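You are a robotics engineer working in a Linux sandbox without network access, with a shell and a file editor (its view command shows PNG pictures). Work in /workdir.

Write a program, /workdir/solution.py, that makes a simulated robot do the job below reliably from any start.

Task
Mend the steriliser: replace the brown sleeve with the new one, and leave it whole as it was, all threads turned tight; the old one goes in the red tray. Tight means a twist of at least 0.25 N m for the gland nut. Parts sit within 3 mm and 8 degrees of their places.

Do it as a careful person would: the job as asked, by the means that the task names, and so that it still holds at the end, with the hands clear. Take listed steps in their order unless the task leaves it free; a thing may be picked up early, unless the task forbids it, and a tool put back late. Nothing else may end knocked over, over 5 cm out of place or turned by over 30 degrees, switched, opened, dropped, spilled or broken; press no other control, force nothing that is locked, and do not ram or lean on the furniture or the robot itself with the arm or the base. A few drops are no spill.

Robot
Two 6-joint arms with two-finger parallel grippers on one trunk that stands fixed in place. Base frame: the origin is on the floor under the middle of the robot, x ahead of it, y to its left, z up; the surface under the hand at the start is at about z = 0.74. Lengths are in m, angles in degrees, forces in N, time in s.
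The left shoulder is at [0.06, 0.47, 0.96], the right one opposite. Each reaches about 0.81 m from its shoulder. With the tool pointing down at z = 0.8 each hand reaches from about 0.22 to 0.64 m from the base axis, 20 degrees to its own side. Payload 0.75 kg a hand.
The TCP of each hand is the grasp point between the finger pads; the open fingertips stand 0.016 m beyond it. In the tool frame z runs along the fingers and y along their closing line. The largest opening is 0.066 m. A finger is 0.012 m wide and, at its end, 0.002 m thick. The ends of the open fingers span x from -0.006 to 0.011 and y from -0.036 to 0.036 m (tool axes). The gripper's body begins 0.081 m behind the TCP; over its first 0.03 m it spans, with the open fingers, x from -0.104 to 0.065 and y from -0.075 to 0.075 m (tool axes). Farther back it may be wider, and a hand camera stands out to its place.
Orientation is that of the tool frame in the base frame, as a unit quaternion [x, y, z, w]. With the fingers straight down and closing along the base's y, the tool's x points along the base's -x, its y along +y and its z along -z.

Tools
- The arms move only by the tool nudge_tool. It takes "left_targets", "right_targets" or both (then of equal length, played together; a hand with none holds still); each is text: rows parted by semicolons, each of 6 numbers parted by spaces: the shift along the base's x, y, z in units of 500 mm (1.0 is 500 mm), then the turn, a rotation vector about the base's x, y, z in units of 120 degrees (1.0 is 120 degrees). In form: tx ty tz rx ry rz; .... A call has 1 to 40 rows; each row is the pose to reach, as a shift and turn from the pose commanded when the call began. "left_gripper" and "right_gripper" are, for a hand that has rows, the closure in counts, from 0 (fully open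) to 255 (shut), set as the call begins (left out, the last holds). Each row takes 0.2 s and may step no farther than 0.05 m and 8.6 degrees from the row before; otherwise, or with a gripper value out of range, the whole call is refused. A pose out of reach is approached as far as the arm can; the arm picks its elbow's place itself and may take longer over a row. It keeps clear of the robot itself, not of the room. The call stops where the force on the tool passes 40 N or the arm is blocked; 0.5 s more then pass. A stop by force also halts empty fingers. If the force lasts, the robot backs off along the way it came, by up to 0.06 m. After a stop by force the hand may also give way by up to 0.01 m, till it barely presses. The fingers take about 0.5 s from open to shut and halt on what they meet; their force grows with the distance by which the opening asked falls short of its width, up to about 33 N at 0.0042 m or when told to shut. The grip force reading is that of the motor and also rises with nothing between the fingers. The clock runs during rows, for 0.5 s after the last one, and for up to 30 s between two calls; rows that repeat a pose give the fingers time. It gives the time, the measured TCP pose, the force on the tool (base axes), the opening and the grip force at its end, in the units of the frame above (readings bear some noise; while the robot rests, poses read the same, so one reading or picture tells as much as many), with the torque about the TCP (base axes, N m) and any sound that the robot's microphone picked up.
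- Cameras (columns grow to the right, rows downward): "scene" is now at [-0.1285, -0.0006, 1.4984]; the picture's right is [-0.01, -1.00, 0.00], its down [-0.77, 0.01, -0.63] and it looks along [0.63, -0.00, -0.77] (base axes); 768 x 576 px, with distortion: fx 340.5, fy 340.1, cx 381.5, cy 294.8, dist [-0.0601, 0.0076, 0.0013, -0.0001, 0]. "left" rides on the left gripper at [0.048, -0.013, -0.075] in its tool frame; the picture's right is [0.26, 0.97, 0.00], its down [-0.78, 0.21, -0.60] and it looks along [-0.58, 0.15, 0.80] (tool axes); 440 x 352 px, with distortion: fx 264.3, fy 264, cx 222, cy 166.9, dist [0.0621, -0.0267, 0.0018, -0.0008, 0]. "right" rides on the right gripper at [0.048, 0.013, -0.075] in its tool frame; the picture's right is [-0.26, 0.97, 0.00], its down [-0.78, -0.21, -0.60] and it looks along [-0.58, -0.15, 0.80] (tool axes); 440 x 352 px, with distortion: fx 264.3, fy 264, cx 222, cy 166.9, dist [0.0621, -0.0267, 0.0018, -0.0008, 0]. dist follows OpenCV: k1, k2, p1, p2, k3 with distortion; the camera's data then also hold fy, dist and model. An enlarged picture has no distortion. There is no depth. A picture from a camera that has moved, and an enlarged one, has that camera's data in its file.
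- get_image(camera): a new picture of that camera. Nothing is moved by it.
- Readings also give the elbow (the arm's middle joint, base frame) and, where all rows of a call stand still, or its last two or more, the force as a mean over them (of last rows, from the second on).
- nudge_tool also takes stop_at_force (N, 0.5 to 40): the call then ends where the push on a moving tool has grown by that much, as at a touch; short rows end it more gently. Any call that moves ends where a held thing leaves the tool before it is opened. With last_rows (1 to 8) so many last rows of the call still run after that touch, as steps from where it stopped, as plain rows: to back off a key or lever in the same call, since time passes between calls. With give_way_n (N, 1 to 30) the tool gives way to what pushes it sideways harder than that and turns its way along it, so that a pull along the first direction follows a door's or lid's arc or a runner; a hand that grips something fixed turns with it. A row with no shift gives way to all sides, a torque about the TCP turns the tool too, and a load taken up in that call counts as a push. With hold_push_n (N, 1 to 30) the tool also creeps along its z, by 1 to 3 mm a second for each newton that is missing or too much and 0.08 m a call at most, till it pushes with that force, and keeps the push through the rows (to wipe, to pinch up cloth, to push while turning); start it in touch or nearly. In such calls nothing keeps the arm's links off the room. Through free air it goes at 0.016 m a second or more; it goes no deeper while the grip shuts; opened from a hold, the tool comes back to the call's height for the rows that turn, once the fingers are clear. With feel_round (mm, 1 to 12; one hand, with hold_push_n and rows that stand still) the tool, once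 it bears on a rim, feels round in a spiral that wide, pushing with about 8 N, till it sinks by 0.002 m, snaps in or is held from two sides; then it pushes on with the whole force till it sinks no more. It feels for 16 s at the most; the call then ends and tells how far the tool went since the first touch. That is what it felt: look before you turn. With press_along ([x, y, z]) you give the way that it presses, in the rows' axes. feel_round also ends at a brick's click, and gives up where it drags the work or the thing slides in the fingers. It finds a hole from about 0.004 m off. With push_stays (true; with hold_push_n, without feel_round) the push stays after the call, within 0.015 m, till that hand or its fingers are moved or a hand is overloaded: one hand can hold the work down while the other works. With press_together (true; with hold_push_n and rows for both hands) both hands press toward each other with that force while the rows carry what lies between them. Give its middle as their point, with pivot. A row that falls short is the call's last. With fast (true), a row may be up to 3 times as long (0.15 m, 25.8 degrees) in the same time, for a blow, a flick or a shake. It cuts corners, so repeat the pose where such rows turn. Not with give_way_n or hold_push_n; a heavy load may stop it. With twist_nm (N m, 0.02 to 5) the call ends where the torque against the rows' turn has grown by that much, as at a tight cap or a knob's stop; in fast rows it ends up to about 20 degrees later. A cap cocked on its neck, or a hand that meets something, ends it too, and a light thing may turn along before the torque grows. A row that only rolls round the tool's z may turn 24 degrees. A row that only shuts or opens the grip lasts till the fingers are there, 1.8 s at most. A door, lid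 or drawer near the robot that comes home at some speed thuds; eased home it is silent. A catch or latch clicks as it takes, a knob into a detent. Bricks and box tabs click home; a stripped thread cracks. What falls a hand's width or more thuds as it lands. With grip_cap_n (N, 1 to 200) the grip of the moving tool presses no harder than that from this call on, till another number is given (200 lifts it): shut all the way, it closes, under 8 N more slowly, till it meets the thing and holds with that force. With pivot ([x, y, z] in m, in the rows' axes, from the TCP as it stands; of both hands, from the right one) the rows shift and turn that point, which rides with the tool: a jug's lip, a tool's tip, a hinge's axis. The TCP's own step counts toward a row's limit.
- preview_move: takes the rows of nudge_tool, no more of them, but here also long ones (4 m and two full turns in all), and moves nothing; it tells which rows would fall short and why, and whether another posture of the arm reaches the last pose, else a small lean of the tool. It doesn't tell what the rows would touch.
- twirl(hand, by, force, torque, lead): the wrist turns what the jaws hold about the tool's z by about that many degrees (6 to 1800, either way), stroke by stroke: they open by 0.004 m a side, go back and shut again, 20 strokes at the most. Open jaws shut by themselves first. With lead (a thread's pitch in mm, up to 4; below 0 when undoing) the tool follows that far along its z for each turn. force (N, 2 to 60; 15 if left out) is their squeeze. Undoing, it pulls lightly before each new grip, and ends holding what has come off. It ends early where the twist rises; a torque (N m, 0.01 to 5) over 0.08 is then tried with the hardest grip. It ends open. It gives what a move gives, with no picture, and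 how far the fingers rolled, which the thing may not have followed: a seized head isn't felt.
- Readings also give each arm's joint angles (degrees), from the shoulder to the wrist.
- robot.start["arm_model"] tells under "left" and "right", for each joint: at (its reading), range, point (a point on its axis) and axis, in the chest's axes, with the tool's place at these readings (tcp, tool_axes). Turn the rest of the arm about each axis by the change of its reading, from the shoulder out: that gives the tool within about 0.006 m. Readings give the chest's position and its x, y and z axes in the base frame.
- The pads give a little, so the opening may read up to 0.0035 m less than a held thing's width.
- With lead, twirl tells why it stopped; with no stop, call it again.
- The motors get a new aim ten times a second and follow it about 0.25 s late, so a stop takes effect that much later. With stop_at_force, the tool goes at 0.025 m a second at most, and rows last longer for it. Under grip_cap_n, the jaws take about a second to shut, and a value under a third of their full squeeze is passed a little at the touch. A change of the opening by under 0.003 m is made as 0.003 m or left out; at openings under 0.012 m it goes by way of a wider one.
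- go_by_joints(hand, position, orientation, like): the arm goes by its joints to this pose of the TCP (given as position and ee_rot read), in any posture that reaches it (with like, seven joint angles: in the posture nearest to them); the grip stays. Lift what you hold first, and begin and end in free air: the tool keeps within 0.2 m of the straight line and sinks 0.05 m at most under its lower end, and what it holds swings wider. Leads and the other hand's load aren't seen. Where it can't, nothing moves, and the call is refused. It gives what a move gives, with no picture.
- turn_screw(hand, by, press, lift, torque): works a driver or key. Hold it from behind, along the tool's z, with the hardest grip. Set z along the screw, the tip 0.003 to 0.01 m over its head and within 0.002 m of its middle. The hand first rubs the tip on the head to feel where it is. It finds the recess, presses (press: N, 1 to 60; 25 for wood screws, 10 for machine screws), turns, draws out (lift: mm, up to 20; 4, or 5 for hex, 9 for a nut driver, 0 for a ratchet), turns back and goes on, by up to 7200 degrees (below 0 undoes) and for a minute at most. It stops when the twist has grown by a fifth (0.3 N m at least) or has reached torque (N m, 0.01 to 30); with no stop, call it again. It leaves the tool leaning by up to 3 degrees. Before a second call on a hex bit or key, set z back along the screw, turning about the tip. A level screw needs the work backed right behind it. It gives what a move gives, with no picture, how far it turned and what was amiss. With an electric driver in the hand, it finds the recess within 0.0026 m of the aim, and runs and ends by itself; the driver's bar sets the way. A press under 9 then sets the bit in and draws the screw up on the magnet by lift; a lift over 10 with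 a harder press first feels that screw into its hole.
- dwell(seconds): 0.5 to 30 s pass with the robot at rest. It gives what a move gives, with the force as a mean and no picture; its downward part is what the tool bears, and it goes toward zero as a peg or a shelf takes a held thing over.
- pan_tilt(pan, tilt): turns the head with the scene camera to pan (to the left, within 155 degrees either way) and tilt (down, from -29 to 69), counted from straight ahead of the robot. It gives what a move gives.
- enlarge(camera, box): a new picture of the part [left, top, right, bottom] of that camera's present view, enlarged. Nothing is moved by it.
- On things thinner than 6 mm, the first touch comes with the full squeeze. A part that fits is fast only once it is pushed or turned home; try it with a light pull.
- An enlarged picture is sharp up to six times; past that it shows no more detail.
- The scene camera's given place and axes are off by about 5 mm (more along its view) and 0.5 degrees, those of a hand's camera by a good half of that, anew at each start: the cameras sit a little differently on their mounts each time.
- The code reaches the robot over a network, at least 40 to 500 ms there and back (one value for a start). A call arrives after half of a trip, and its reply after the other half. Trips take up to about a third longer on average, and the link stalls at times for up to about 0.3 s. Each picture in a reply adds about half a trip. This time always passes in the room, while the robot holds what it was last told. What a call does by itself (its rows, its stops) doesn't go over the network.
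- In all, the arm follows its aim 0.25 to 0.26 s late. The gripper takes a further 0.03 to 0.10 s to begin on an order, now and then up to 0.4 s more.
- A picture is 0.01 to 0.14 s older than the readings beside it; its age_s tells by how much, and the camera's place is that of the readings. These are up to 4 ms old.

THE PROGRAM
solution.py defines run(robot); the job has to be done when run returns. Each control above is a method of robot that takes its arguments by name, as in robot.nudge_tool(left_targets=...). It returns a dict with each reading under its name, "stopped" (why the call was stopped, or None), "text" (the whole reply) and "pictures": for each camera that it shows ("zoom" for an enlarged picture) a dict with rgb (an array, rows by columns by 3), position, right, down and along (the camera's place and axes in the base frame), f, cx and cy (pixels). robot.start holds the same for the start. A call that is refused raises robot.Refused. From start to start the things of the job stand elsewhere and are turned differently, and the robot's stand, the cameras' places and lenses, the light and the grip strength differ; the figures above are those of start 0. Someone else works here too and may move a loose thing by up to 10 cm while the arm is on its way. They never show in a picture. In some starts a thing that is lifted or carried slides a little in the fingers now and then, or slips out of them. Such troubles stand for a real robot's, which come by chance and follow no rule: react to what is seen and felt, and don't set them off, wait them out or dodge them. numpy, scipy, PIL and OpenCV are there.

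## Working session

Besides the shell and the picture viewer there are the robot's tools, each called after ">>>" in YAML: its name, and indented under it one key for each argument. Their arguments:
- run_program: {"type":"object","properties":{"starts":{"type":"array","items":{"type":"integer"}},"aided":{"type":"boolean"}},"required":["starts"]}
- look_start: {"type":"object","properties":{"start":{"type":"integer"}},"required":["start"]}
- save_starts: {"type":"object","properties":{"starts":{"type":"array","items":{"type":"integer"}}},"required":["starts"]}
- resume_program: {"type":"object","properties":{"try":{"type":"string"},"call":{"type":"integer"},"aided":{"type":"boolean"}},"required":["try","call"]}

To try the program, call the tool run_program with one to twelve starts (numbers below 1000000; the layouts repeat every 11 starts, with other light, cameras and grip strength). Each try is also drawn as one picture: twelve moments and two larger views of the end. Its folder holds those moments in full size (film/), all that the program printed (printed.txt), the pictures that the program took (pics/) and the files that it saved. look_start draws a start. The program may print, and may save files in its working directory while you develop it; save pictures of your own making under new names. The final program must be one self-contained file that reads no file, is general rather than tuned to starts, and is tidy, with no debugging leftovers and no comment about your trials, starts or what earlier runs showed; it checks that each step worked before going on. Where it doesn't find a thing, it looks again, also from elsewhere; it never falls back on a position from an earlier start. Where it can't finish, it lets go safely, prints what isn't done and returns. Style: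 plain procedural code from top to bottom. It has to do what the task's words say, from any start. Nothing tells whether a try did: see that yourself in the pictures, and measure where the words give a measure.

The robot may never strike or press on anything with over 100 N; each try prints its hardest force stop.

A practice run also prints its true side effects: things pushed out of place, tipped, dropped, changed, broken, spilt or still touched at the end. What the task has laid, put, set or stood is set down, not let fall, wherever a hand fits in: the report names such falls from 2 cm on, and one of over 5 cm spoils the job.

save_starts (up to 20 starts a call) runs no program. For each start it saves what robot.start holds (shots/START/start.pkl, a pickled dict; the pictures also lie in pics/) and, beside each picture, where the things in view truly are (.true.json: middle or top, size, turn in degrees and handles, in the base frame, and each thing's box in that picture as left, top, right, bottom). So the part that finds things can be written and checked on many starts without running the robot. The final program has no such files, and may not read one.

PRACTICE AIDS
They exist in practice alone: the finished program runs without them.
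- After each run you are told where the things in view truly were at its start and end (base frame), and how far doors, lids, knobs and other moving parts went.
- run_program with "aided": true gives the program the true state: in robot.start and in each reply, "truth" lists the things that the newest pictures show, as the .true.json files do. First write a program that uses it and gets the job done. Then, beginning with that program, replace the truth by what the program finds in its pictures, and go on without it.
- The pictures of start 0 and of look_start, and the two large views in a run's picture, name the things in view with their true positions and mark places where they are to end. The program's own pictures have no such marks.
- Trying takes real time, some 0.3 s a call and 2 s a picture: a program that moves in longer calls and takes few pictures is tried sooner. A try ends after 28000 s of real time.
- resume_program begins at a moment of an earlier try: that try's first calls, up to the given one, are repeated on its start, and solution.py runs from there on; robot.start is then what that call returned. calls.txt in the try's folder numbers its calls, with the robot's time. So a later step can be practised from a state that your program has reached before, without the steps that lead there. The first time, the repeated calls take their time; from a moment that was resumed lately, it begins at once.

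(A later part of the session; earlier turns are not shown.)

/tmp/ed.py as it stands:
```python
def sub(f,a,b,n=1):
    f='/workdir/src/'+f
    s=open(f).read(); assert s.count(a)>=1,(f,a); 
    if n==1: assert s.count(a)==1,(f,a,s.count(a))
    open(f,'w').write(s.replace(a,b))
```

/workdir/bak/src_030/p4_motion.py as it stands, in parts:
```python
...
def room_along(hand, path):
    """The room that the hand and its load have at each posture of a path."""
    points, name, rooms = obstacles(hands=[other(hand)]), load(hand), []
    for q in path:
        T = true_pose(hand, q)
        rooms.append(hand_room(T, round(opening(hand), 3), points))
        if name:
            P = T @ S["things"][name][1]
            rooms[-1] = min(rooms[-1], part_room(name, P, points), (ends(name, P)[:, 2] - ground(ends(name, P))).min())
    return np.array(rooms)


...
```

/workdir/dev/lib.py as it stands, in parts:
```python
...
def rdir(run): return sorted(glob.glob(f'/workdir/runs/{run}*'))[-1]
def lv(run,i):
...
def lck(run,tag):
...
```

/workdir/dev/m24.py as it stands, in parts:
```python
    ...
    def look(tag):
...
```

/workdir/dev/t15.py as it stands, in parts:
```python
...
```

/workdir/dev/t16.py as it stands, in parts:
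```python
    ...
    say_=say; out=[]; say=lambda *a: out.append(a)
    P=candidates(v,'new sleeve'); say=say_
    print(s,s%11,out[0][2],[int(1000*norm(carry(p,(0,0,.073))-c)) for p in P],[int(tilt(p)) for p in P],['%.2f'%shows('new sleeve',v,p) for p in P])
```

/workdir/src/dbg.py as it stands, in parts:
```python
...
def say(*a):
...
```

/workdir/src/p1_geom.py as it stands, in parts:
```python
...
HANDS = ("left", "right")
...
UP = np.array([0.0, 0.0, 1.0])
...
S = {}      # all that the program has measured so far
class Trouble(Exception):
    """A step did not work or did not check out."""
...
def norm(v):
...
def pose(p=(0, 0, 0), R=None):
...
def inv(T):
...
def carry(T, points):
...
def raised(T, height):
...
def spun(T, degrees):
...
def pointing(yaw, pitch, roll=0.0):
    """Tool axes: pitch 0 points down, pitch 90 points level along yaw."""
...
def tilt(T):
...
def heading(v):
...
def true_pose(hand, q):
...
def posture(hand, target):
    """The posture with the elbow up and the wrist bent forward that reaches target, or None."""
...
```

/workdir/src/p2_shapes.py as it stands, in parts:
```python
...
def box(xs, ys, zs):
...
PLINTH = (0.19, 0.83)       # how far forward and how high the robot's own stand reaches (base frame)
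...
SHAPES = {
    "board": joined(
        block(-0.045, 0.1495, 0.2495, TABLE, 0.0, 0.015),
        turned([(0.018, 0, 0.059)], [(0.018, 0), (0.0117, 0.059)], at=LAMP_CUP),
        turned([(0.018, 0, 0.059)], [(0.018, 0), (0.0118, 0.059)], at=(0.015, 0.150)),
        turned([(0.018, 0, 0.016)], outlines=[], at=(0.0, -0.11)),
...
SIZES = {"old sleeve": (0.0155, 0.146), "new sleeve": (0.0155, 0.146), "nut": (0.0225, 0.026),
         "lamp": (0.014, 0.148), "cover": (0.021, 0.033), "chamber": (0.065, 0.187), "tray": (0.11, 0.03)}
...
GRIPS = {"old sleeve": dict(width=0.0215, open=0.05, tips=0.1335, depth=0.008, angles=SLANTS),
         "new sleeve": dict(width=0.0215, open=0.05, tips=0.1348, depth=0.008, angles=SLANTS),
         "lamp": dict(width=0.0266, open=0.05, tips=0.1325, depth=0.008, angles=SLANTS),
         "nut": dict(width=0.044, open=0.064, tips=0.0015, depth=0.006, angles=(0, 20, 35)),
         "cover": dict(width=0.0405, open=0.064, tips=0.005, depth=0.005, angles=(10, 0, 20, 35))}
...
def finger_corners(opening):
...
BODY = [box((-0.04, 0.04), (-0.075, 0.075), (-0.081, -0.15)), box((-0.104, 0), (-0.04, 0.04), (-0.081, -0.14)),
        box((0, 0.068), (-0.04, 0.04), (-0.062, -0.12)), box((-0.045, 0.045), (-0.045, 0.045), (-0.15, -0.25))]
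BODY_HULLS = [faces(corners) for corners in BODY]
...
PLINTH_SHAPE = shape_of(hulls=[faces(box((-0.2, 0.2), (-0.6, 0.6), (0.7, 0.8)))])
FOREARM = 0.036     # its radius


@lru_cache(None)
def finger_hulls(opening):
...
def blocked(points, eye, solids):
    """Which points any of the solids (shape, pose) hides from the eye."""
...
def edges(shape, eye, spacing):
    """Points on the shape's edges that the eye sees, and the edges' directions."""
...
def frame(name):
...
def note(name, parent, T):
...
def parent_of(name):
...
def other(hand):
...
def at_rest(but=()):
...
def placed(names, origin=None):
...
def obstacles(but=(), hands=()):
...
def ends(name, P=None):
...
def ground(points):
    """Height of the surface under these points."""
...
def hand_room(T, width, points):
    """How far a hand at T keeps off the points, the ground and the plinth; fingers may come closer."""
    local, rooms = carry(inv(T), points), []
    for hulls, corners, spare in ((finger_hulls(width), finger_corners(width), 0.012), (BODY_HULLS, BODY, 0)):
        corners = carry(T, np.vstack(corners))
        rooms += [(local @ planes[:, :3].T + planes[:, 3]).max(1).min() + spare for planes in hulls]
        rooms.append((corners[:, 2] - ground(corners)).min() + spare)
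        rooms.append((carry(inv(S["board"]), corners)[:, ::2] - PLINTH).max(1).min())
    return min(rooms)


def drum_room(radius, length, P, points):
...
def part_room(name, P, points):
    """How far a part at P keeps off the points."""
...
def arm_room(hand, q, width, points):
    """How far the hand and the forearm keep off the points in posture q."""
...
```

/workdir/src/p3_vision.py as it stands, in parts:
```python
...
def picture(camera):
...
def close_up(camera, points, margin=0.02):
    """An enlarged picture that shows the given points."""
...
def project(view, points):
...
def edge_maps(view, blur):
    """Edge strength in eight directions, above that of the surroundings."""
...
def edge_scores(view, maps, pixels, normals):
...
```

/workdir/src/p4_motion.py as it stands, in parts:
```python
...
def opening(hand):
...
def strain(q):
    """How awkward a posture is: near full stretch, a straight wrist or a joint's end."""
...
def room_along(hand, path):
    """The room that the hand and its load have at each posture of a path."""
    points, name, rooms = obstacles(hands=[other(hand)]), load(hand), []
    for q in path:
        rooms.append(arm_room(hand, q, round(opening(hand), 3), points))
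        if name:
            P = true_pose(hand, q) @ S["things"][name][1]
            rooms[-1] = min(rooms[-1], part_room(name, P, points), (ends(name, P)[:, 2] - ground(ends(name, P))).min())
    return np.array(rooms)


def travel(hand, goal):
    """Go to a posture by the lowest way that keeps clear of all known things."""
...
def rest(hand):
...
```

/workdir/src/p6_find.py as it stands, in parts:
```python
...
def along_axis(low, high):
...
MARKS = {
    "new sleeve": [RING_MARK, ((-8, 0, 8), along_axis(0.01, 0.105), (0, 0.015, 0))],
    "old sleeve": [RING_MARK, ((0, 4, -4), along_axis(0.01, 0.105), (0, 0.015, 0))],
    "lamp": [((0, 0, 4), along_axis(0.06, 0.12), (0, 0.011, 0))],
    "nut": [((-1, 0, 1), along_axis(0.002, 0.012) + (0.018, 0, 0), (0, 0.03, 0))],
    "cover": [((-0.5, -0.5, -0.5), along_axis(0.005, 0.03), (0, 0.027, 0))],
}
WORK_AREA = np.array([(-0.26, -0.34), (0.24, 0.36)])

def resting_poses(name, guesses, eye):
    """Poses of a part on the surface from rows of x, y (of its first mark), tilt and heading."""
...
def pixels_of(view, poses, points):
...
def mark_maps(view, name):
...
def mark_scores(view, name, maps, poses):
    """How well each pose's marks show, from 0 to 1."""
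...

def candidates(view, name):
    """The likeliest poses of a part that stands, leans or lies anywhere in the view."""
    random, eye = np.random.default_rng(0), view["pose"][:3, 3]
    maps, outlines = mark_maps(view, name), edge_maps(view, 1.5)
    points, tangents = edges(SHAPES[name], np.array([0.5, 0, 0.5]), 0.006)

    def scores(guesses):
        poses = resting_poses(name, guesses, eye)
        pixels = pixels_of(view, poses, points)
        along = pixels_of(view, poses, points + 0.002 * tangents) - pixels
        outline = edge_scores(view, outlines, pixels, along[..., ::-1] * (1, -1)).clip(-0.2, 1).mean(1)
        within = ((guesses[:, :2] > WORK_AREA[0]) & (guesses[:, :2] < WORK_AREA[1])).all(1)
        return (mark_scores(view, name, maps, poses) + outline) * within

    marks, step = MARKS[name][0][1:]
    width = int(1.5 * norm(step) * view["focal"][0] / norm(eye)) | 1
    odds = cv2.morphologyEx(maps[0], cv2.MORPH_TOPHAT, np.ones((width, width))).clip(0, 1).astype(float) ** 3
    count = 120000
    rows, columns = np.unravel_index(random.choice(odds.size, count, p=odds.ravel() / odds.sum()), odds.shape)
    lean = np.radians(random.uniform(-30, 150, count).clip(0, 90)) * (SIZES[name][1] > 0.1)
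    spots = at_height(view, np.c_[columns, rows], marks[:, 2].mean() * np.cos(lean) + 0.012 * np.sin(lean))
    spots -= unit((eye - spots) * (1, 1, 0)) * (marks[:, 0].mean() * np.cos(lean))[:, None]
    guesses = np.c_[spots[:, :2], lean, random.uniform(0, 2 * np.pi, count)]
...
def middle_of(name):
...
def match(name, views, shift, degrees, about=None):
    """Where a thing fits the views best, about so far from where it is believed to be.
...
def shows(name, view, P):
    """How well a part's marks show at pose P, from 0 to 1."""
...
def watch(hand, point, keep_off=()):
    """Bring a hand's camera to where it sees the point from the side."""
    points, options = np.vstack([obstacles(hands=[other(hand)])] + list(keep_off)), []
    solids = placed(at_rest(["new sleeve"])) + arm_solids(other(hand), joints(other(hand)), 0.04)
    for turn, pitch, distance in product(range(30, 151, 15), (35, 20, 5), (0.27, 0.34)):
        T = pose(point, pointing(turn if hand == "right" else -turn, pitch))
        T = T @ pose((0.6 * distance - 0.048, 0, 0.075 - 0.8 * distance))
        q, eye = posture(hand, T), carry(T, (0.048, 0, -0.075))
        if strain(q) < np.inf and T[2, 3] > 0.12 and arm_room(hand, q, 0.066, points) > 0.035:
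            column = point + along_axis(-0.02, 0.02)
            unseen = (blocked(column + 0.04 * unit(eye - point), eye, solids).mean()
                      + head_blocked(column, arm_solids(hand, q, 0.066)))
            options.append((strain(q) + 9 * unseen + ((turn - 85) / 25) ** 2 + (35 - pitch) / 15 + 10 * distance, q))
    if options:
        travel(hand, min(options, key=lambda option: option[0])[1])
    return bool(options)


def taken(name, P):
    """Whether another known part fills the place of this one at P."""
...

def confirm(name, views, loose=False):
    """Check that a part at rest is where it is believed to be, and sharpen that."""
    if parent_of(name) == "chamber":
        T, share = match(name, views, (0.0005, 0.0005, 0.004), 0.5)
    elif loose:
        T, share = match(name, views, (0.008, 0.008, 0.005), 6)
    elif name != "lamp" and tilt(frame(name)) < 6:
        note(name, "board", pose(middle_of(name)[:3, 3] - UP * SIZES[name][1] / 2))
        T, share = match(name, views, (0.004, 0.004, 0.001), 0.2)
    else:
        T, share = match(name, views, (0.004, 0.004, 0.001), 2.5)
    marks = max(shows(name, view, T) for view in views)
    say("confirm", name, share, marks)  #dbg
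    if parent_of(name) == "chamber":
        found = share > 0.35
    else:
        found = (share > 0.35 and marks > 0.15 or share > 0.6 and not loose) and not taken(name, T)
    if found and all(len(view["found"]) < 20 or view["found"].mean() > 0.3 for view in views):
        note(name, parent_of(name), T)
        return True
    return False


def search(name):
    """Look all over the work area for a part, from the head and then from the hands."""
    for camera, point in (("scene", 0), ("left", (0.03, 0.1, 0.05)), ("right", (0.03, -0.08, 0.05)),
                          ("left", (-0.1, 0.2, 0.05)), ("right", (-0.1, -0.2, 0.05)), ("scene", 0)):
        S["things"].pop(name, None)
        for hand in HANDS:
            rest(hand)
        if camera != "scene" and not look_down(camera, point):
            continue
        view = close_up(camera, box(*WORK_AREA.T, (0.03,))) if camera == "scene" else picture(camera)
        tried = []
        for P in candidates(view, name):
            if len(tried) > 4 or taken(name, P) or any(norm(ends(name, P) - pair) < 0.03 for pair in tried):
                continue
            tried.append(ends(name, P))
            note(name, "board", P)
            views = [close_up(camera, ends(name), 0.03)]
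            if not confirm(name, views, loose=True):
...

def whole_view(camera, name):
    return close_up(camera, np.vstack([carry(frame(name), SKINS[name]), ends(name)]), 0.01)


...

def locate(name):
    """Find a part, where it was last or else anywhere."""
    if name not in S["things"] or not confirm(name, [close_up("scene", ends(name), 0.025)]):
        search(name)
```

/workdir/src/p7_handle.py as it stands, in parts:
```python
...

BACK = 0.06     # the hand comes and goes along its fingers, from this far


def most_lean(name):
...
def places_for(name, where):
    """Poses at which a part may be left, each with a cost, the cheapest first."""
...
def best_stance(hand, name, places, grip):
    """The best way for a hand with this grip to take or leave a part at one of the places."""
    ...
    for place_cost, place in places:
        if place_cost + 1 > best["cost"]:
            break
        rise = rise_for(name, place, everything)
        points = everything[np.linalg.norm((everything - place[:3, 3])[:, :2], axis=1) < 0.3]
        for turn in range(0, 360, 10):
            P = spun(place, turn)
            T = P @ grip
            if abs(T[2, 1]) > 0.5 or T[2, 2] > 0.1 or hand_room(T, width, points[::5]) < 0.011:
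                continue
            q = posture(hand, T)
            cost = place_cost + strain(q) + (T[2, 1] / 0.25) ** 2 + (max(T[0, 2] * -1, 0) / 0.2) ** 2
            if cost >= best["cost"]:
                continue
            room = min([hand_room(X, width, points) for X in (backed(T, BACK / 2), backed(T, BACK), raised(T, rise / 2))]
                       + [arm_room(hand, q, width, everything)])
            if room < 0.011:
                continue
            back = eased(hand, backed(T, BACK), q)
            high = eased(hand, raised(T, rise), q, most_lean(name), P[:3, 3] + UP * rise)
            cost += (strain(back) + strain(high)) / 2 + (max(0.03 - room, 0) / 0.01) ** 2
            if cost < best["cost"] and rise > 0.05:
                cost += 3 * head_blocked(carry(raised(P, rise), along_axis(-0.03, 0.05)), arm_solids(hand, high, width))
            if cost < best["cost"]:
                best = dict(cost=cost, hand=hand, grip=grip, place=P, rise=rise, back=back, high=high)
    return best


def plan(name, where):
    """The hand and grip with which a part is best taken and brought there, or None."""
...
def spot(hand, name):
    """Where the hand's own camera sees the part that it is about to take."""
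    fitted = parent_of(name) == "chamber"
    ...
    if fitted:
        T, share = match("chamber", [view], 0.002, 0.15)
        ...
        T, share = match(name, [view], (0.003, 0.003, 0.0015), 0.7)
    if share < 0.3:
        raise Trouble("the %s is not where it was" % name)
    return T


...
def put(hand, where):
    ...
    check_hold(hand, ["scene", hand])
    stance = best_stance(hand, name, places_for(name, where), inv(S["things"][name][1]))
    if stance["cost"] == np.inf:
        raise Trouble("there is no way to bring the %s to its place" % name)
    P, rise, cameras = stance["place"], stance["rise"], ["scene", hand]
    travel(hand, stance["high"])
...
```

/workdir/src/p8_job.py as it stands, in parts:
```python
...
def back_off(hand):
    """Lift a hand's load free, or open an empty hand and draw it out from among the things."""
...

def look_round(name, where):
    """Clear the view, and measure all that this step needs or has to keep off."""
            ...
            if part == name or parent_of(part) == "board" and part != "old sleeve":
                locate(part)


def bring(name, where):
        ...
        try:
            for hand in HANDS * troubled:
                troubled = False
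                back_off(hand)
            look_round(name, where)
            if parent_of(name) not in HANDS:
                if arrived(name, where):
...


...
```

```bash
cd /workdir && cp -r src bak/src_032 && grep -h -A1 "^match lamp \[[0-9]*\] " runs/030_start*/out.txt | grep -o "tilt [0-9.]*/[0-9.]*" | cut -d/ -f2 | sort | uniq -c | sort -k1 -n -r | head; cat > /tmp/ed3.py <<'EOF'
exec(open('/tmp/ed.py').read())
f='p2_shapes.py'
sub(f,'''    local, rooms = carry(inv(T), points), []
    for hulls, corners, spare in ((finger_hulls(width), finger_corners(width), 0.012), (BODY_HULLS, BODY, 0)):
        corners = carry(T, np.vstack(corners))
        rooms += [(local @ planes[:, :3].T + planes[:, 3]).max(1).min() + spare for planes in hulls]
        rooms.append((corners[:, 2] - ground(corners)).min() + spare)
        rooms.append((carry(inv(S["board"]), corners)[:, ::2] - PLINTH).max(1).min())
    return min(rooms)
''','''    local, rooms = carry(inv(T), points), []
    for hulls, corners, spare in ((finger_hulls(width), finger_corners(width), 0.012), (BODY_HULLS, BODY, 0)):
        corners = carry(T, np.vstack(corners))
        above = (corners[:, 2] - ground(corners)).min()
        rooms += [(local @ planes[:, :3].T + planes[:, 3]).max(1).min() + spare for planes in hulls]
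        rooms.append(4 * (above + 0.009) if spare else above)
        rooms.append((carry(inv(S["board"]), corners)[:, ::2] - PLINTH).max(1).min())
    return min(rooms)
''')
f='p4_motion.py'
sub(f,'''        rooms.append(arm_room(hand, q, round(opening(hand), 3), points))
        if name:
            P = true_pose(hand, q) @ S["things"][name][1]
            rooms[-1] = min(rooms[-1], part_room(name, P, points), (ends(name, P)[:, 2] - ground(ends(name, P))).min())
''','''        T = true_pose(hand, q)
        room, lowest = arm_room(hand, q, round(opening(hand), 3), points), carry(T, [UP * 0.016])
        if name:
            P = T @ S["things"][name][1]
            room, lowest = min(room, part_room(name, P, points)), np.vstack([lowest, ends(name, P)])
        rooms.append(min(room, (lowest[:, 2] - ground(lowest)).min()))
''')
f='p6_find.py'
sub(f,'(0.24, 0.36)])','(0.24, 0.41)])')
s=open('/workdir/src/'+f).read()
a=s.index('def candidates('); b=s.index('    marks, step = MARKS[name][0][1:]')
s=s[:a]+'''def candidates(views, name):
    """The likeliest poses, by all the views, of a part that stands, leans or lies anywhere in the first."""
    random, view, eye = np.random.default_rng(0), views[0], views[0]["pose"][:3, 3]
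    looks = [(view, mark_maps(view, name), edge_maps(view, 1.5)) for view in views]
    maps, (points, tangents) = looks[0][1], edges(SHAPES[name], np.array([0.5, 0, 0.5]), 0.006)

    def scores_in(look, guesses):
        poses = resting_poses(name, guesses, look[0]["pose"][:3, 3])
        pixels = pixels_of(look[0], poses, points)
        along = pixels_of(look[0], poses, points + 0.002 * tangents) - pixels
        outline = edge_scores(look[0], look[2], pixels, along[..., ::-1] * (1, -1)).clip(-0.2, 1).mean(1)
        return mark_scores(look[0], name, look[1], poses) + outline

    def scores(guesses):
        within = ((guesses[:, :2] > WORK_AREA[0]) & (guesses[:, :2] < WORK_AREA[1])).all(1)
        return sum(scores_in(look, guesses) for look in looks) * within

'''+s[b:]
a=s.index('def confirm('); b=s.index('def whole_view(')
s=s[:a]+'''def confirm(name, views, loose=False):
    """Check that a part at rest is where it is believed to be, and sharpen that."""
    if parent_of(name) == "chamber":
        T, share = match(name, views, (0.0005, 0.0005, 0.004), 0.5)
        found = share > 0.35
    else:
        if not loose and tilt(frame(name)) < 6:
            foot = middle_of(name)[:3, 3] - UP * SIZES[name][1] / 2
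            note(name, "board", pose(np.r_[foot[:2], ground(foot) if abs(foot[2] - ground(foot)) < 0.005 else foot[2]]))
        leeway = ((0.008, 0.008, 0.005), 6) if loose else ((0.004, 0.004, 0.001), (0.2, 0.2, 3))
        T, share = match(name, views, *leeway)
        marked = max(shows(name, view, T) for view in views) > 0.15
        say("confirm", name, share, max(shows(name, view, T) for view in views))  #dbg
        agreed = len(views) == 1 or all(view["found"].mean() > 0.41 for view in views if len(view["found"]) > 20)
        found = (share > 0.35 and marked or share > 0.6 and not loose) and agreed and not taken(name, T)
    if found:
        note(name, parent_of(name), T)
    return found


def look_down(point, but=()):
    """Bring the camera of a hand to see the point from above and from the side; gives that hand, or None."""
    solids, options = placed(at_rest(but)), [(12, None, None)]
    for hand, turn, pitch in product(HANDS, (70, 50, 90, 30), (15, 30)):
        T = pose(point, pointing(turn if hand == "right" else -turn, pitch)) @ pose((0.15, 0, -0.2))
        T = raised(T, max(0.26 - T[2, 3], 0))
        q, unseen = posture(hand, T), blocked(point + along_axis(0, 0.05), carry(T, HAND_EYE), solids).mean()
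        options.append((strain(q) + 6 * unseen + abs(turn - 70) / 20, hand, q))
    _, hand, q = min(options, key=lambda option: option[0])
    if hand:
        rest(other(hand))
        travel(hand, q)
    return hand


def cross_check(name, view):
    """Look at a likely part from a second side, and place it by both views."""
    views, hand = [view], look_down(middle_of(name)[:3, 3], [name])
    if hand:
        note(name, "board", candidates([view, picture(hand)], name)[0])
        views.append(close_up(hand, ends(name), 0.03))
    return confirm(name, views, loose=True) and confirm(name, views)


def search(name):
    """Look all over the work area for a part, from the head and then from the hands."""
    S["things"].pop(name, None)
    for point in (None, (0.03, 0.12, 0.05), (0.03, -0.1, 0.05), (-0.12, 0.22, 0.05), (-0.12, -0.1, 0.05), None):
        tried, places = [], None
        while places != []:
            for hand in HANDS * (point is None):
                rest(hand)
            camera = "scene" if point is None else look_down(np.array(point))
            if camera is None:
                break
            if places is None:
                whole = close_up(camera, box(*WORK_AREA.T, (0.03,))) if point is None else picture(camera)
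                places = list(candidates([whole], name))
            P = places.pop(0)
            if len(tried) > 3 or taken(name, P) or any(norm(ends(name, P) - pair) < 0.03 for pair in tried):
                continue
            tried.append(ends(name, P))
            note(name, "board", P)
            view = close_up(camera, ends(name), 0.035)
            if confirm(name, [view], loose=True) and cross_check(name, view):
                return
            del S["things"][name]
    raise Trouble("the %s was not found" % name)


'''+s[b:]
open('/workdir/src/'+f,'w').write(s)
EOF
python3 /tmp/ed3.py
```

```text
    147 0
```

```bash
cd /workdir && cat > /tmp/ed4.py <<'EOF'
exec(open('/tmp/ed.py').read())
f='p6_find.py'
s=open('/workdir/src/'+f).read()
a=s.index('def search('); b=s.index('def whole_view(')
s=s[:a]+'''def overlook(point):
    """Get a camera ready: a hand's above the point, or with no point the head's. Gives that camera."""
    if point is not None:
        return look_down(np.array(point))
    for hand in HANDS:
        rest(hand)
    return "scene"


def distinct(name, poses):
    """The first few of the poses that are free and differ from one another."""
    kept = []
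    for P in poses:
        if not taken(name, P) and all(norm(ends(name, P) - ends(name, Q)) > 0.03 for Q in kept):
            kept.append(P)
    return kept[:4]


def search(name):
    """Look all over the work area for a part, from the head and then from the hands."""
    S["things"].pop(name, None)
    for point in (None, (0.03, 0.12, 0.05), (0.03, -0.1, 0.05), (-0.12, 0.22, 0.05), (-0.12, -0.1, 0.05), None):
        camera = overlook(point)
        if camera is None:
            continue
        whole = close_up(camera, box(*WORK_AREA.T, (0.03,))) if camera == "scene" else picture(camera)
        for P in distinct(name, candidates([whole], name)):
            overlook(point)
            note(name, "board", P)
            view = close_up(camera, ends(name), 0.035)
            if confirm(name, [view], loose=True) and cross_check(name, view):
                return
            del S["things"][name]
    raise Trouble("the %s was not found" % name)


'''+s[b:]
open('/workdir/src/'+f,'w').write(s)
sub(f,'carry(T, (0.048, 0, -0.075))','carry(T, HAND_EYE)')
sub(f,'''        T = pose(point, pointing(turn if hand == "right" else -turn, pitch))
        T = T @ pose((0.6 * distance - 0.048, 0, 0.075 - 0.8 * distance))
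''','''        T = pose(point, pointing(turn if hand == "right" else -turn, pitch)) @ pose(-HAND_EYE - distance * HAND_GAZE)
''')
sub(f,'''pitch)) @ pose((0.15, 0, -0.2))''','''pitch)) @ pose(-HAND_EYE - 0.34 * HAND_GAZE)''')
sub(f,'''def locate(name):
    """Find a part, where it was last or else anywhere."""
    if name not in S["things"] or not confirm(''','''def locate(name, afresh=False):
    """Find a part, where it was last or else anywhere."""
    if afresh or name not in S["things"] or not confirm(''')
f='p2_shapes.py'
sub(f,'''FOREARM = 0.036     # its radius
''','''FOREARM = 0.036     # its radius
HAND_EYE, HAND_GAZE = np.array([0.048, 0, -0.075]), np.array([-0.6, 0, 0.8])    # a hand's camera, roughly
''')
f='p7_handle.py'
sub(f,'''BACK = 0.06     # the hand comes and goes along its fingers, from this far
''','''BACK = 0.06             # the hand comes and goes along its fingers, from this far
LEAST_ROOM = 0.007
''')
sub(f,'points[::5]) < 0.011','points[::5]) < LEAST_ROOM')
sub(f,'if room < 0.011:','if room < LEAST_ROOM:')
sub(f,'''            cost += (strain(back) + strain(high)) / 2 + (max(0.03 - room, 0) / 0.01) ** 2
''','''            cost += (strain(back) + strain(high)) / 2
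            cost += (max(0.03 - room, 0) / 0.01) ** 2 + (max(0.015 - room, 0) / 0.002) ** 2
''')
sub(f,'''    if share < 0.3:
        raise Trouble("the %s is not where it was" % name)''','''    if share < (0.3 if norm(T[:3, 3] - frame(name)[:3, 3]) < 0.005 else 0.45):
        raise Trouble("the %s is not where it was" % name)''')
sub(f,'''    stance = best_stance(hand, name, places_for(name, where), inv(S["things"][name][1]))
    if stance["cost"] == np.inf:
        raise Trouble("there is no way to bring the %s to its place" % name)
''','''    for where in (where, "aside"):
        stance = best_stance(hand, name, places_for(name, where), inv(S["things"][name][1]))
        if stance["cost"] < np.inf:
            break
    else:
        raise Trouble("there is no way to set the %s down" % name)
''')
f='p8_job.py'
sub(f,'def look_round(name, where):','def look_round(name, afresh):')
sub(f,'''                locate(part)
''','''                locate(part, afresh and part == name and parent_of(name) == "board")
''')
sub(f,'''            for hand in HANDS * troubled:
                troubled = False
                back_off(hand)
            look_round(name, where)
''','''            afresh, troubled = troubled, False
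            for hand in HANDS * afresh:
                back_off(hand)
            look_round(name, afresh)
''')
EOF
python3 /tmp/ed4.py && sed -i 's/candidates(v,/candidates([v],/' dev/t14.py dev/t15.py dev/t16.py && cat > dev/t18.py <<'EOF'
exec(open('/workdir/dev/lib.py').read())
import time,re
# two-view candidates on the recorded pairs of the first search
for s in map(int,sys.argv[1:]):
    run='032_start%d'%s; lck(run,'cover_aside'); S['things'].pop('new sleeve')
    txt=open(rdir(run)+'/out.txt').read()
    i,j=map(int,re.search(r'match new sleeve \[\((\d+), \d+, \S+\), \((\d+),',txt).groups())
    views=[lv(run,i),lv(run,j)]
    say_=say; out=[]; say=lambda *a: out.append(a); t0=time.time()
    P=candidates(views,'new sleeve'); note('new sleeve','board',P[0]); t1=time.time()-t0
    ok=confirm('new sleeve',views,True) and confirm('new sleeve',views); say=say_
    print(s,'%.0fs'%t1,out[0][2][:4],out[0][3][0],ok,[o[2] for o in out if o[0]=='match'],carry(inv(S['board']),middle_of('new sleeve')[:3,3])*1000,round(tilt(frame('new sleeve')),1))
EOF
(python3 dev/t18.py 44 45 46 47 48 > /tmp/a.txt 2>&1 & python3 dev/t18.py 49 50 51 52 53 54 > /tmp/b.txt 2>&1; wait; cat /tmp/a.txt /tmp/b.txt)
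```

```text
44 3s [3.36 3.17 2.05 2.02] [-13.14 149.89   0.   143.82] True [[(47, 256, 0.76), (49, 178, 0.62)], [(47, 258, 0.67), (49, 181, 0.61)]] [419.26 107.58 820.3 ] 0.3
45 3s [2.81 2.16 1.92 1.86] [200.04  46.34  48.26 353.92] True [[(47, 192, 0.7), (49, 189, 0.77)], [(47, 191, 0.62), (49, 190, 0.72)]] [553.08 162.31 789.92] 46.7
46 3s [3.41 1.95 1.84 1.74] [102.38 107.52   0.   296.24] True [[(47, 216, 0.72), (49, 187, 0.68)], [(47, 217, 0.66), (49, 187, 0.52)]] [542.88 266.39 824.7 ] 0.1
47 3s [3.47 3.3  2.04 1.93] [-30.22 113.51   0.   259.28] True [[(47, 221, 0.76), (49, 179, 0.59)], [(47, 221, 0.67), (49, 180, 0.62)]] [412.17 170.17 824.59] 0.2
48 3s [3.41 2.17 1.62 1.55] [-21.79 154.81   0.    18.46] True [[(47, 209, 0.65), (49, 181, 0.71)], [(47, 209, 0.52), (49, 181, 0.76)]] [428.52 211.25 822.95] 0.2
49 4s [3.38 1.96 1.33 1.26] [ -0.46 174.7    0.   294.35] True [[(47, 265, 0.79), (49, 183, 0.72)], [(47, 265, 0.68), (49, 182, 0.65)]] [387.29 191.71 817.08] 0.1
50 3s [3.24 1.99 1.92 1.59] [ 42.49 100.44   0.   307.74] True [[(47, 202, 0.58), (49, 219, 0.66)], [(47, 202, 0.59), (49, 219, 0.68)]] [523.12 212.93 819.94] 0.1
51 3s [2.52 2.18 1.7  1.63] [ 99.77 -11.12   0.   109.86] True [[(47, 168, 0.77), (49, 130, 0.63)], [(47, 170, 0.74), (49, 130, 0.62)]] [523.14 108.   812.65] 0.1
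52 3s [3.39 2.15 2.07 1.88] [ 16.56 241.97   0.    51.4 ] True [[(47, 209, 0.73), (49, 179, 0.61)], [(47, 210, 0.61), (49, 180, 0.49)]] [457.71 198.58 825.32] 0.1
53 4s [3.41 3.18 1.76 1.74] [-86.41 -44.6    0.   252.18] True [[(47, 267, 0.73), (49, 181, 0.68)], [(47, 266, 0.72), (49, 182, 0.66)]] [296.14 -32.41 828.49] 0.1
54 3s [3.44 2.21 1.67 1.5 ] [-96.84   2.59   0.   150.87] True [[(47, 275, 0.83), (49, 181, 0.69)], [(47, 274, 0.76), (49, 181, 0.65)]] [337.15  70.43 819.13] 0.2
```

```bash
cd /workdir && python3 - <<'EOF'
exec(open('/tmp/ed.py').read())
sub('p6_find.py','''    return confirm(name, views, loose=True) and confirm(name, views)
''','''    found = confirm(name, views, loose=True)
    if found:
        confirm(name, views)
    return found
''')
EOF
cat > dev/t19.py <<'EOF'
exec(open('/workdir/dev/lib.py').read())
import time,re,os
for run in sys.argv[1:]:
    txt=open(rdir(run)+'/out.txt').read()
    m=re.search(r'CHECKPOINT (t\d+).*?\ncand .*?\nmatch [a-z ]+ \[\(?(\d+)',txt,re.S)
    lck(run,m.group(1)); i=int(m.group(2))-1; v=lv(run,i); base=dict(S['things'])
    for name in GRIPS:
        if base.get(name,(0,))[0]!='board': continue
        S['things']=dict(base); true=middle_of(name)[:3,3]; S['things'].pop(name)
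        say_=say; out=[]; say=lambda *a: out.append(a)
        Ps=candidates([v],name); K=distinct(name,Ps); say=say_
        print(run,i,name,[(round(float(out[0][2][[P is K_ or np.allclose(P,K_) for P in Ps].index(True)]),2),int(1000*norm(carry(K_,UP*SIZES[name][1]/2)-true)),int(tilt(K_))) for K_ in K])
EOF
python3 dev/t19.py 032_start45 032_start49 032_start50 030_start34 030_start41 030_start42
```

```text
032_start45 298 old sleeve [(2.0, 1, 90), (1.85, 28, 75), (1.63, 104, 35), (1.49, 13, 90)]
032_start45 298 lamp [(1.97, 13, 35), (1.97, 365, 33), (1.95, 185, 32), (1.92, 25, 50)]
032_start45 298 nut [(1.92, 68, 0), (1.16, 104, 0), (0.0, 663, 0)]
032_start45 298 cover [(1.95, 2, 0), (1.68, 372, 0), (1.66, 224, 0), (1.37, 268, 0)]
032_start49 341 old sleeve [(1.97, 0, 90), (1.83, 32, 74), (1.66, 184, 26), (1.39, 57, 31)]
032_start49 341 lamp [(1.99, 364, 35), (1.97, 11, 33), (1.96, 181, 31), (1.93, 20, 46)]
032_start49 341 nut [(1.9, 66, 0), (1.18, 84, 0), (0.0, 351, 0), (0.0, 344, 0)]
032_start49 341 cover [(1.97, 2, 0), (1.66, 253, 0), (1.49, 166, 0), (1.49, 373, 0)]
032_start50 298 old sleeve [(1.98, 1, 90), (1.85, 28, 77), (1.81, 104, 41), (1.73, 78, 54)]
032_start50 298 new sleeve [(1.53, 354, 42), (1.5, 115, 90), (1.4, 353, 25)]
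032_start50 298 lamp [(1.97, 367, 36), (1.97, 12, 39), (1.95, 516, 41), (1.94, 189, 42)]
032_start50 298 nut [(1.87, 1, 0), (1.07, 41, 0), (0.0, 485, 0)]
032_start50 298 cover [(1.9, 1, 0), (1.81, 369, 0), (1.63, 224, 0), (1.54, 252, 0)]Traceback (most recent call last):
  File "/workdir/dev/t19.py", line 6, in <module>
    lck(run,m.group(1)); i=int(m.group(2))-1; v=lv(run,i); base=dict(S['things'])
            ^^^^^^^
AttributeError: 'NoneType' object has no attribute 'group'
```

```bash
cd /workdir && cat vm.py; python3 vm.py 032_start50 2 700 298 248 300 302
```

```text
import sys,pickle,glob,cv2,numpy as np
from mont import mont
run=sorted(glob.glob(f'/workdir/runs/{sys.argv[1]}*'))[-1]; ims=[]
for i in sys.argv[4:]:
    v=pickle.load(open(f'{run}/v{int(i):03d}.pkl','rb')); im=(255*(v['rgb'][...,::-1]/255.)**.8).astype(np.uint8)
    if v['camera']!='scene': im=im[::-1,::-1].copy()
    cv2.putText(im,i,(5,25),0,.8,(0,255,255),2); ims.append(im)
mont(ims,int(sys.argv[2]),int(sys.argv[3]))
```

View /workdir/pics/m.png

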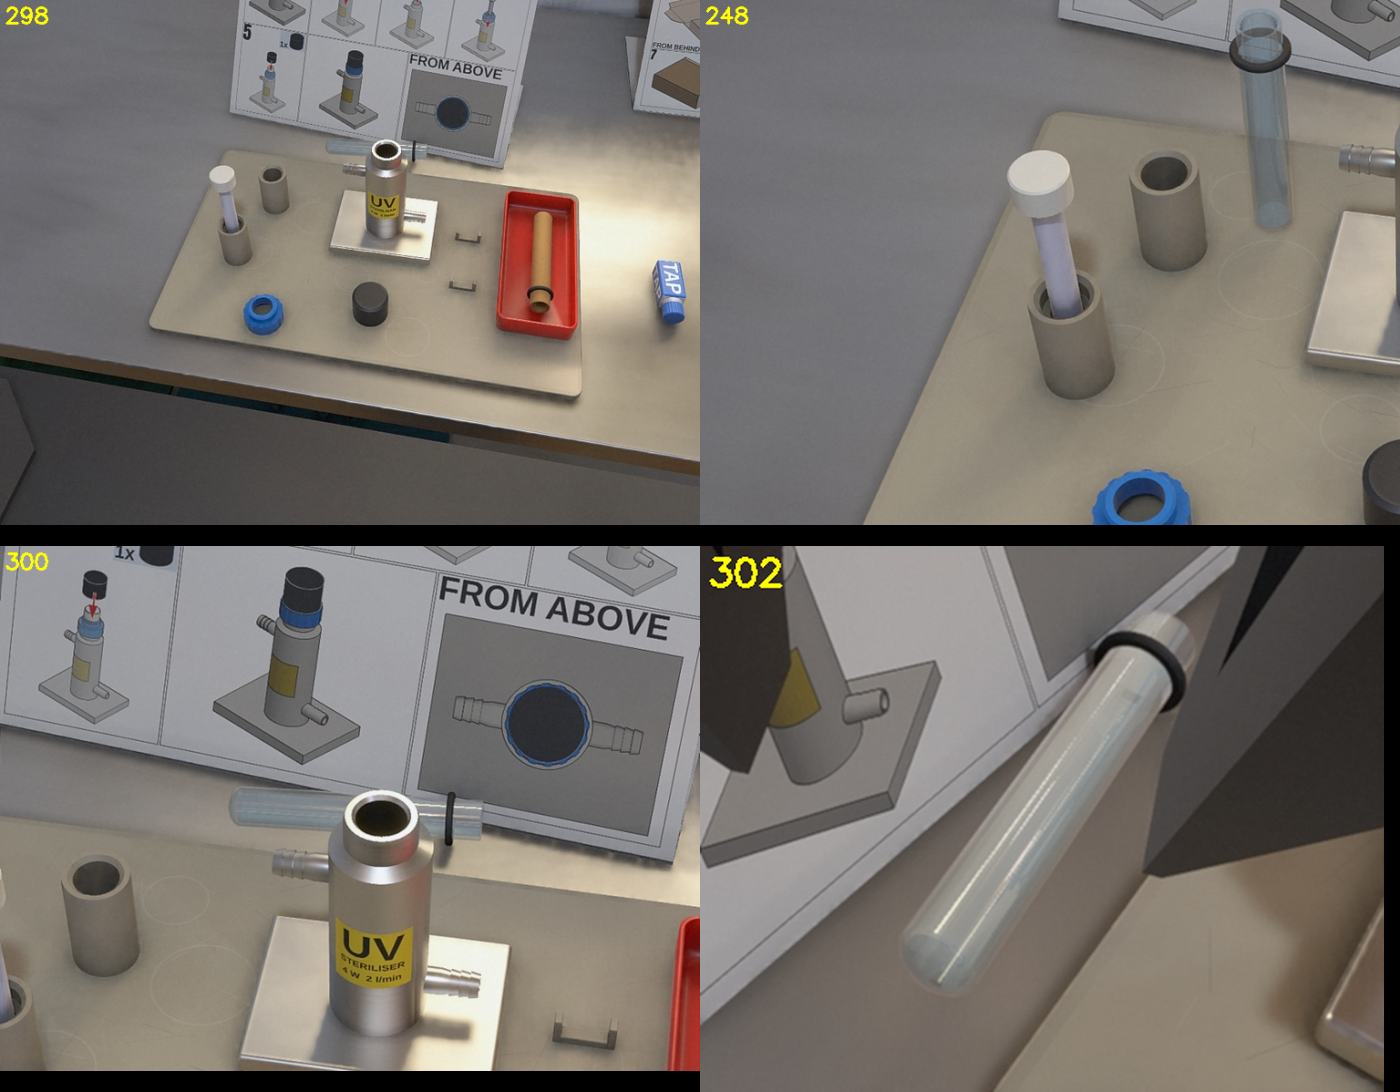

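```bash
cd /workdir && cat > dev/t20.py <<'EOF'
exec(open('/workdir/dev/lib.py').read())
import re
for s in range(44,55):
    run='032_start%d'%s; txt=open(rdir(run)+'/out.txt').read()
    i=int(re.search(r'===== nut aside.*?match lamp \[\((\d+)',txt,re.S).group(1)); lck(run,'nut_aside'); v=lv(run,i)
    L=np.log(cv2.GaussianBlur(v['rgb'].astype(np.float32),(0,0),1.0)+8); P=frame('lamp'); P=spun(P,heading(carry(inv(P),v['pose'][:3,3])))
    def at(pts): u=np.round(project(v,carry(P,pts))).astype(int); return L[u[:,1],u[:,0]].mean(0)
    t=along_axis(.075,.115); c=along_axis(.135,.147)
    print(s,'tube',at(t),at(t)-at(t+(0,.011,0)),at(t)-at(t-(0,.011,0)),'cap',at(c)-at(c+(0,.02,0)),at(c)-at(c-(0,.02,0)))
EOF
python3 dev/t20.py
```

```text
44 tube [5.21 5.16 5.18] [0.19 0.24 0.47] [0.26 0.34 0.6 ] cap [0.73 0.82 0.96] [0.47 0.52 0.6 ]
45 tube [5.05 5.05 5.07] [0.24 0.36 0.66] [0.01 0.06 0.31] cap [0.37 0.42 0.52] [0.58 0.56 0.5 ]
46 tube [5.22 5.13 5.16] [0.1  0.17 0.47] [0.01 0.04 0.29] cap [0.39 0.46 0.58] [0.61 0.62 0.56]
47 tube [4.92 4.92 4.95] [0.2  0.29 0.58] [0.08 0.14 0.4 ] cap [0.4  0.45 0.56] [0.62 0.64 0.65]
48 tube [5.06 5.03 5.08] [0.16 0.27 0.58] [0.04 0.12 0.39] cap [0.4  0.45 0.55] [0.51 0.56 0.63]
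49 tube [5.03 4.98 5.01] [0.2  0.26 0.51] [0.2  0.27 0.52] cap [0.8  0.74 0.71] [0.37 0.41 0.5 ]
50 tube [4.9  4.87 4.97] [0.16 0.22 0.49] [0.03 0.05 0.29] cap [0.47 0.5  0.58] [0.59 0.59 0.54]
51 tube [5.19 5.19 5.25] [0.2  0.3  0.59] [-0.01  0.03  0.26] cap [0.35 0.4  0.52] [0.55 0.54 0.5 ]
52 tube [5.18 5.17 5.26] [0.09 0.14 0.35] [0.26 0.38 0.66] cap [0.45 0.49 0.57] [0.39 0.42 0.48]
53 tube [5.05 5.02 5.07] [0.17 0.26 0.53] [0.16 0.27 0.54] cap [0.4  0.44 0.55] [0.36 0.39 0.48]
54 tube [5.11 5.07 5.12] [0.19 0.28 0.58] [0.05 0.1  0.35] cap [0.39 0.44 0.54] [0.53 0.56 0.6 ]
```

```bash
cd /workdir && python3 - <<'EOF'
exec(open('/tmp/ed.py').read())
f='p6_find.py'
sub(f,'''    "lamp": [((0, 0, 4), along_axis(0.06, 0.12), (0, 0.011, 0))],''','''    "lamp": [((0, 0, 2.2), along_axis(0.135, 0.147), (0, 0.02, 0)),
             ((0, -4.5, 4.5), along_axis(0.07, 0.115), (0, 0.011, 0))],''')
sub(f,'''    views, hand = [view], look_down(middle_of(name)[:3, 3], [name])
    if hand:
        note(name, "board", candidates([view, picture(hand)], name)[0])
        views.append(close_up(hand, ends(name), 0.03))
    found = confirm(name, views, loose=True)
    if found:
        confirm(name, views)
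    return found
''','''    hand = look_down(middle_of(name)[:3, 3], [name])
    if hand is None:
        return True
    for P in (candidates([view, picture(hand)], name)[0], frame(name)):
        note(name, "board", P)
        views = [view, close_up(hand, ends(name), 0.03)]
        if confirm(name, views, loose=True):
            confirm(name, views)
            return True
    return False
''')
sub(f,'''    S["things"].pop(name, None)
    for point in''','''    last = [frame(name)] if name in S["things"] else []
    S["things"].pop(name, None)
    for point in''')
sub(f,'distinct(name, candidates([whole], name))','distinct(name, last + list(candidates([whole], name)))')
sub(f,'return kept[:4]','return kept[:5]')
EOF
python3 dev/t19.py 032_start45 032_start49 032_start50 | grep lamp;  python3 - <<'EOF'
exec(open('/workdir/dev/lib.py').read())
import re
for s in (44,47,48,51):
    run='032_start%d'%s; txt=open(rdir(run)+'/out.txt').read()
    i,j=map(int,re.search(r'===== lamp chamber.*?match lamp \[\((\d+).*?travel.*?match lamp \[\((\d+)',txt,re.S).groups()); lck(run,'lamp_chamber')
    V=[lv(run,i),lv(run,j)]; say_=say; out=[]; say=lambda *a: out.append(a)
    ok=confirm('lamp',V[:1]); P=candidates(V,'lamp'); say=say_
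    print(s,ok,out[0][2],out[1][2:],out[2][2][:3],out[2][3][:2].tolist())
EOF
```

```text
032_start45 298 lamp [(1.8, 8, 36), (1.8, 511, 35), (1.77, 510, 31), (1.71, 27, 49), (1.7, 12, 6)]
032_start49 341 lamp [(1.86, 509, 42), (1.84, 9, 10), (1.82, 274, 30), (1.8, 9, 33), (1.76, 508, 41)]
032_start50 298 lamp [(1.85, 14, 37), (1.84, 518, 42), (1.73, 13, 6), (1.7, 153, 36), (1.62, 33, 53)]
44 True [(412, 147, 0.78)] (0.7815030813217163, 0.960538387298584) [2.46 1.74 1.74] [[-74.5376055071044, 175.01813121830995, 0.0, 311.01871628289473], [-73.09340893015538, 176.19240169090597, 14.523684717678991, 16.80184831956119]]
47 True [(394, 132, 0.77)] (0.7696261405944824, 0.977279782295227) [2.35 1.95 1.94] [[-75.91371330535834, 175.7290268125217, 0.0, 307.0107426725087], [-62.07961193794915, 180.09274382450658, 15.643018478119817, 20.465002023069143]]
48 True [(394, 125, 0.79)] (0.785606324672699, 0.9738907814025879) [2.5  1.96 1.78] [[-74.11049870535567, 175.2433940279545, 0.0, 208.0162472336077], [-78.55408458499936, 173.58614769043862, 14.418659509222682, 204.13823857334756]]
51 True [(390, 141, 0.72)] (0.7152131795883179, 0.9678915739059448) [2.57 1.97 1.68] [[-75.53379744806945, 174.4200573363343, 0.0, 97.09923373082663], [-75.24792562229861, 174.55802996674535, 14.386662007583976, 207.903457396788]]
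```

```bash
cd /workdir && cat > dev/t21.py <<'EOF'
exec(open('/workdir/dev/lib.py').read())
import time,os
rng=np.random.default_rng(int(sys.argv[1])); say=lambda *a: None
for run in sys.argv[2:]:
  for name,tag in (('nut','nut_chamber'),('cover','cover_chamber'),('lamp','lamp_chamber'),('new sleeve','newsleeve_chamber')):
    if not os.path.exists(rdir(run)+'/ck_%s.pkl'%tag): continue
    lck(run,tag); P0=frame(name); res=[]; t0=time.time()
    while len(res)<6:
        a=rng.uniform(0,6.28); xy=P0[:2,3]+rng.uniform(.05,.1)*np.array([np.cos(a),np.sin(a)])
        P=pose(np.r_[xy,ground(np.r_[xy,0])]); bx=carry(inv(S['board']),P[:3,3])[0]
        room=part_room(name,P,obstacles(but=[name]))
        if room<.008 or P[2,3]>0.001 or bx<.225 or bx>.56: continue
        note(name,'board',P); st=plan(name,'chamber'); aside=''
        if st is None: st=plan(name,'aside'); aside='A'
        res.append('%s%s'%(aside,'%.0f'%st['cost']) if st else 'NONE(%d,%d,r%d,bx%d)'%(*(xy*1000),room*1000,bx*1000))
    print(run[-2:],name,res,'%.0fs'%(time.time()-t0),flush=True)
EOF
(timeout 560 python3 dev/t21.py 1 032_start44 032_start45 032_start49 030_start35 > /tmp/a.txt 2>&1 & timeout 560 python3 dev/t21.py 2 032_start47 032_start51 032_start54 030_start39 > /tmp/b.txt 2>&1; wait; cat /tmp/a.txt /tmp/b.txt | tr -d "'")
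```

```text
44 nut [A3, NONE(-203,165,r88,bx229), A3, NONE(-113,139,r11,bx319), A7, A2] 5s
44 cover [2, 2, 2, 0, 2, 0] 6s
44 lamp [1, 0, 1, 1, 0, 1] 10s
44 new sleeve [1, 0, 0, 0, 0, 0] 8s
45 nut [0, 1, A1, 1, 1, 0] 3s
45 cover [1, 3, 3, 2, 6, 2] 7s
45 lamp [1, 1, 1, 1, 1, 0] 17s
45 new sleeve [0, 0, 0, 0, 0, 0] 10s
49 nut [A4, A14, A6, NONE(-86,32,r11,bx302), A7, NONE(-79,15,r8,bx310)] 5s
49 cover [7, 3, 3, 2, 0, 2] 7s
49 lamp [1, 0, 1, 0, 1, 0] 12s
49 new sleeve [1, 1, 0, 1, 0, 0] 8s
35 nut [A15, NONE(-133,161,r19,bx307), NONE(-210,189,r96,bx229), 8, A2, 0] 2s
35 cover [3, 2, 4, 2, 4, 1] 5s
35 lamp [1, 1, 1, 1, 1, 1] 13s
35 new sleeve [0, 0, 1, 0, 0, 0] 9s
47 nut [13, A9, 4, A10, 25, 12] 2s
47 cover [2, 2, 4, 1, 1, 1] 8s
47 lamp [0, 1, 0, 0, 0, 1] 11s
47 new sleeve [0, 0, 0, 0, 0, 0] 5s
51 nut [A7, A11, NONE(-39,94,r8,bx384), NONE(-89,123,r13,bx334), A16, 21] 3s
51 cover [2, 3, 3, 2, 0, 2] 6s
51 lamp [1, 1, 1, 1, 1, 1] 13s
51 new sleeve [0, 1, 0, 0, 0, 0] 8s
54 nut [2, 3, A3, 3, 0, 1] 5s
54 cover [2, 2, 0, 7, 2, 2] 7s
54 lamp [1, 1, 0, 0, 1, 1] 13s
54 new sleeve [0, 0, 0, 0, 0, 1] 7s
39 nut [11, 0, A4, A3, 2, 0] 3s
39 cover [2, 0, 2, 2, 2, 0] 8s
39 lamp [0, 0, 1, 0, 0, 1] 10s
39 new sleeve [1, 0, 0, 0, 0, 0] 8s
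```

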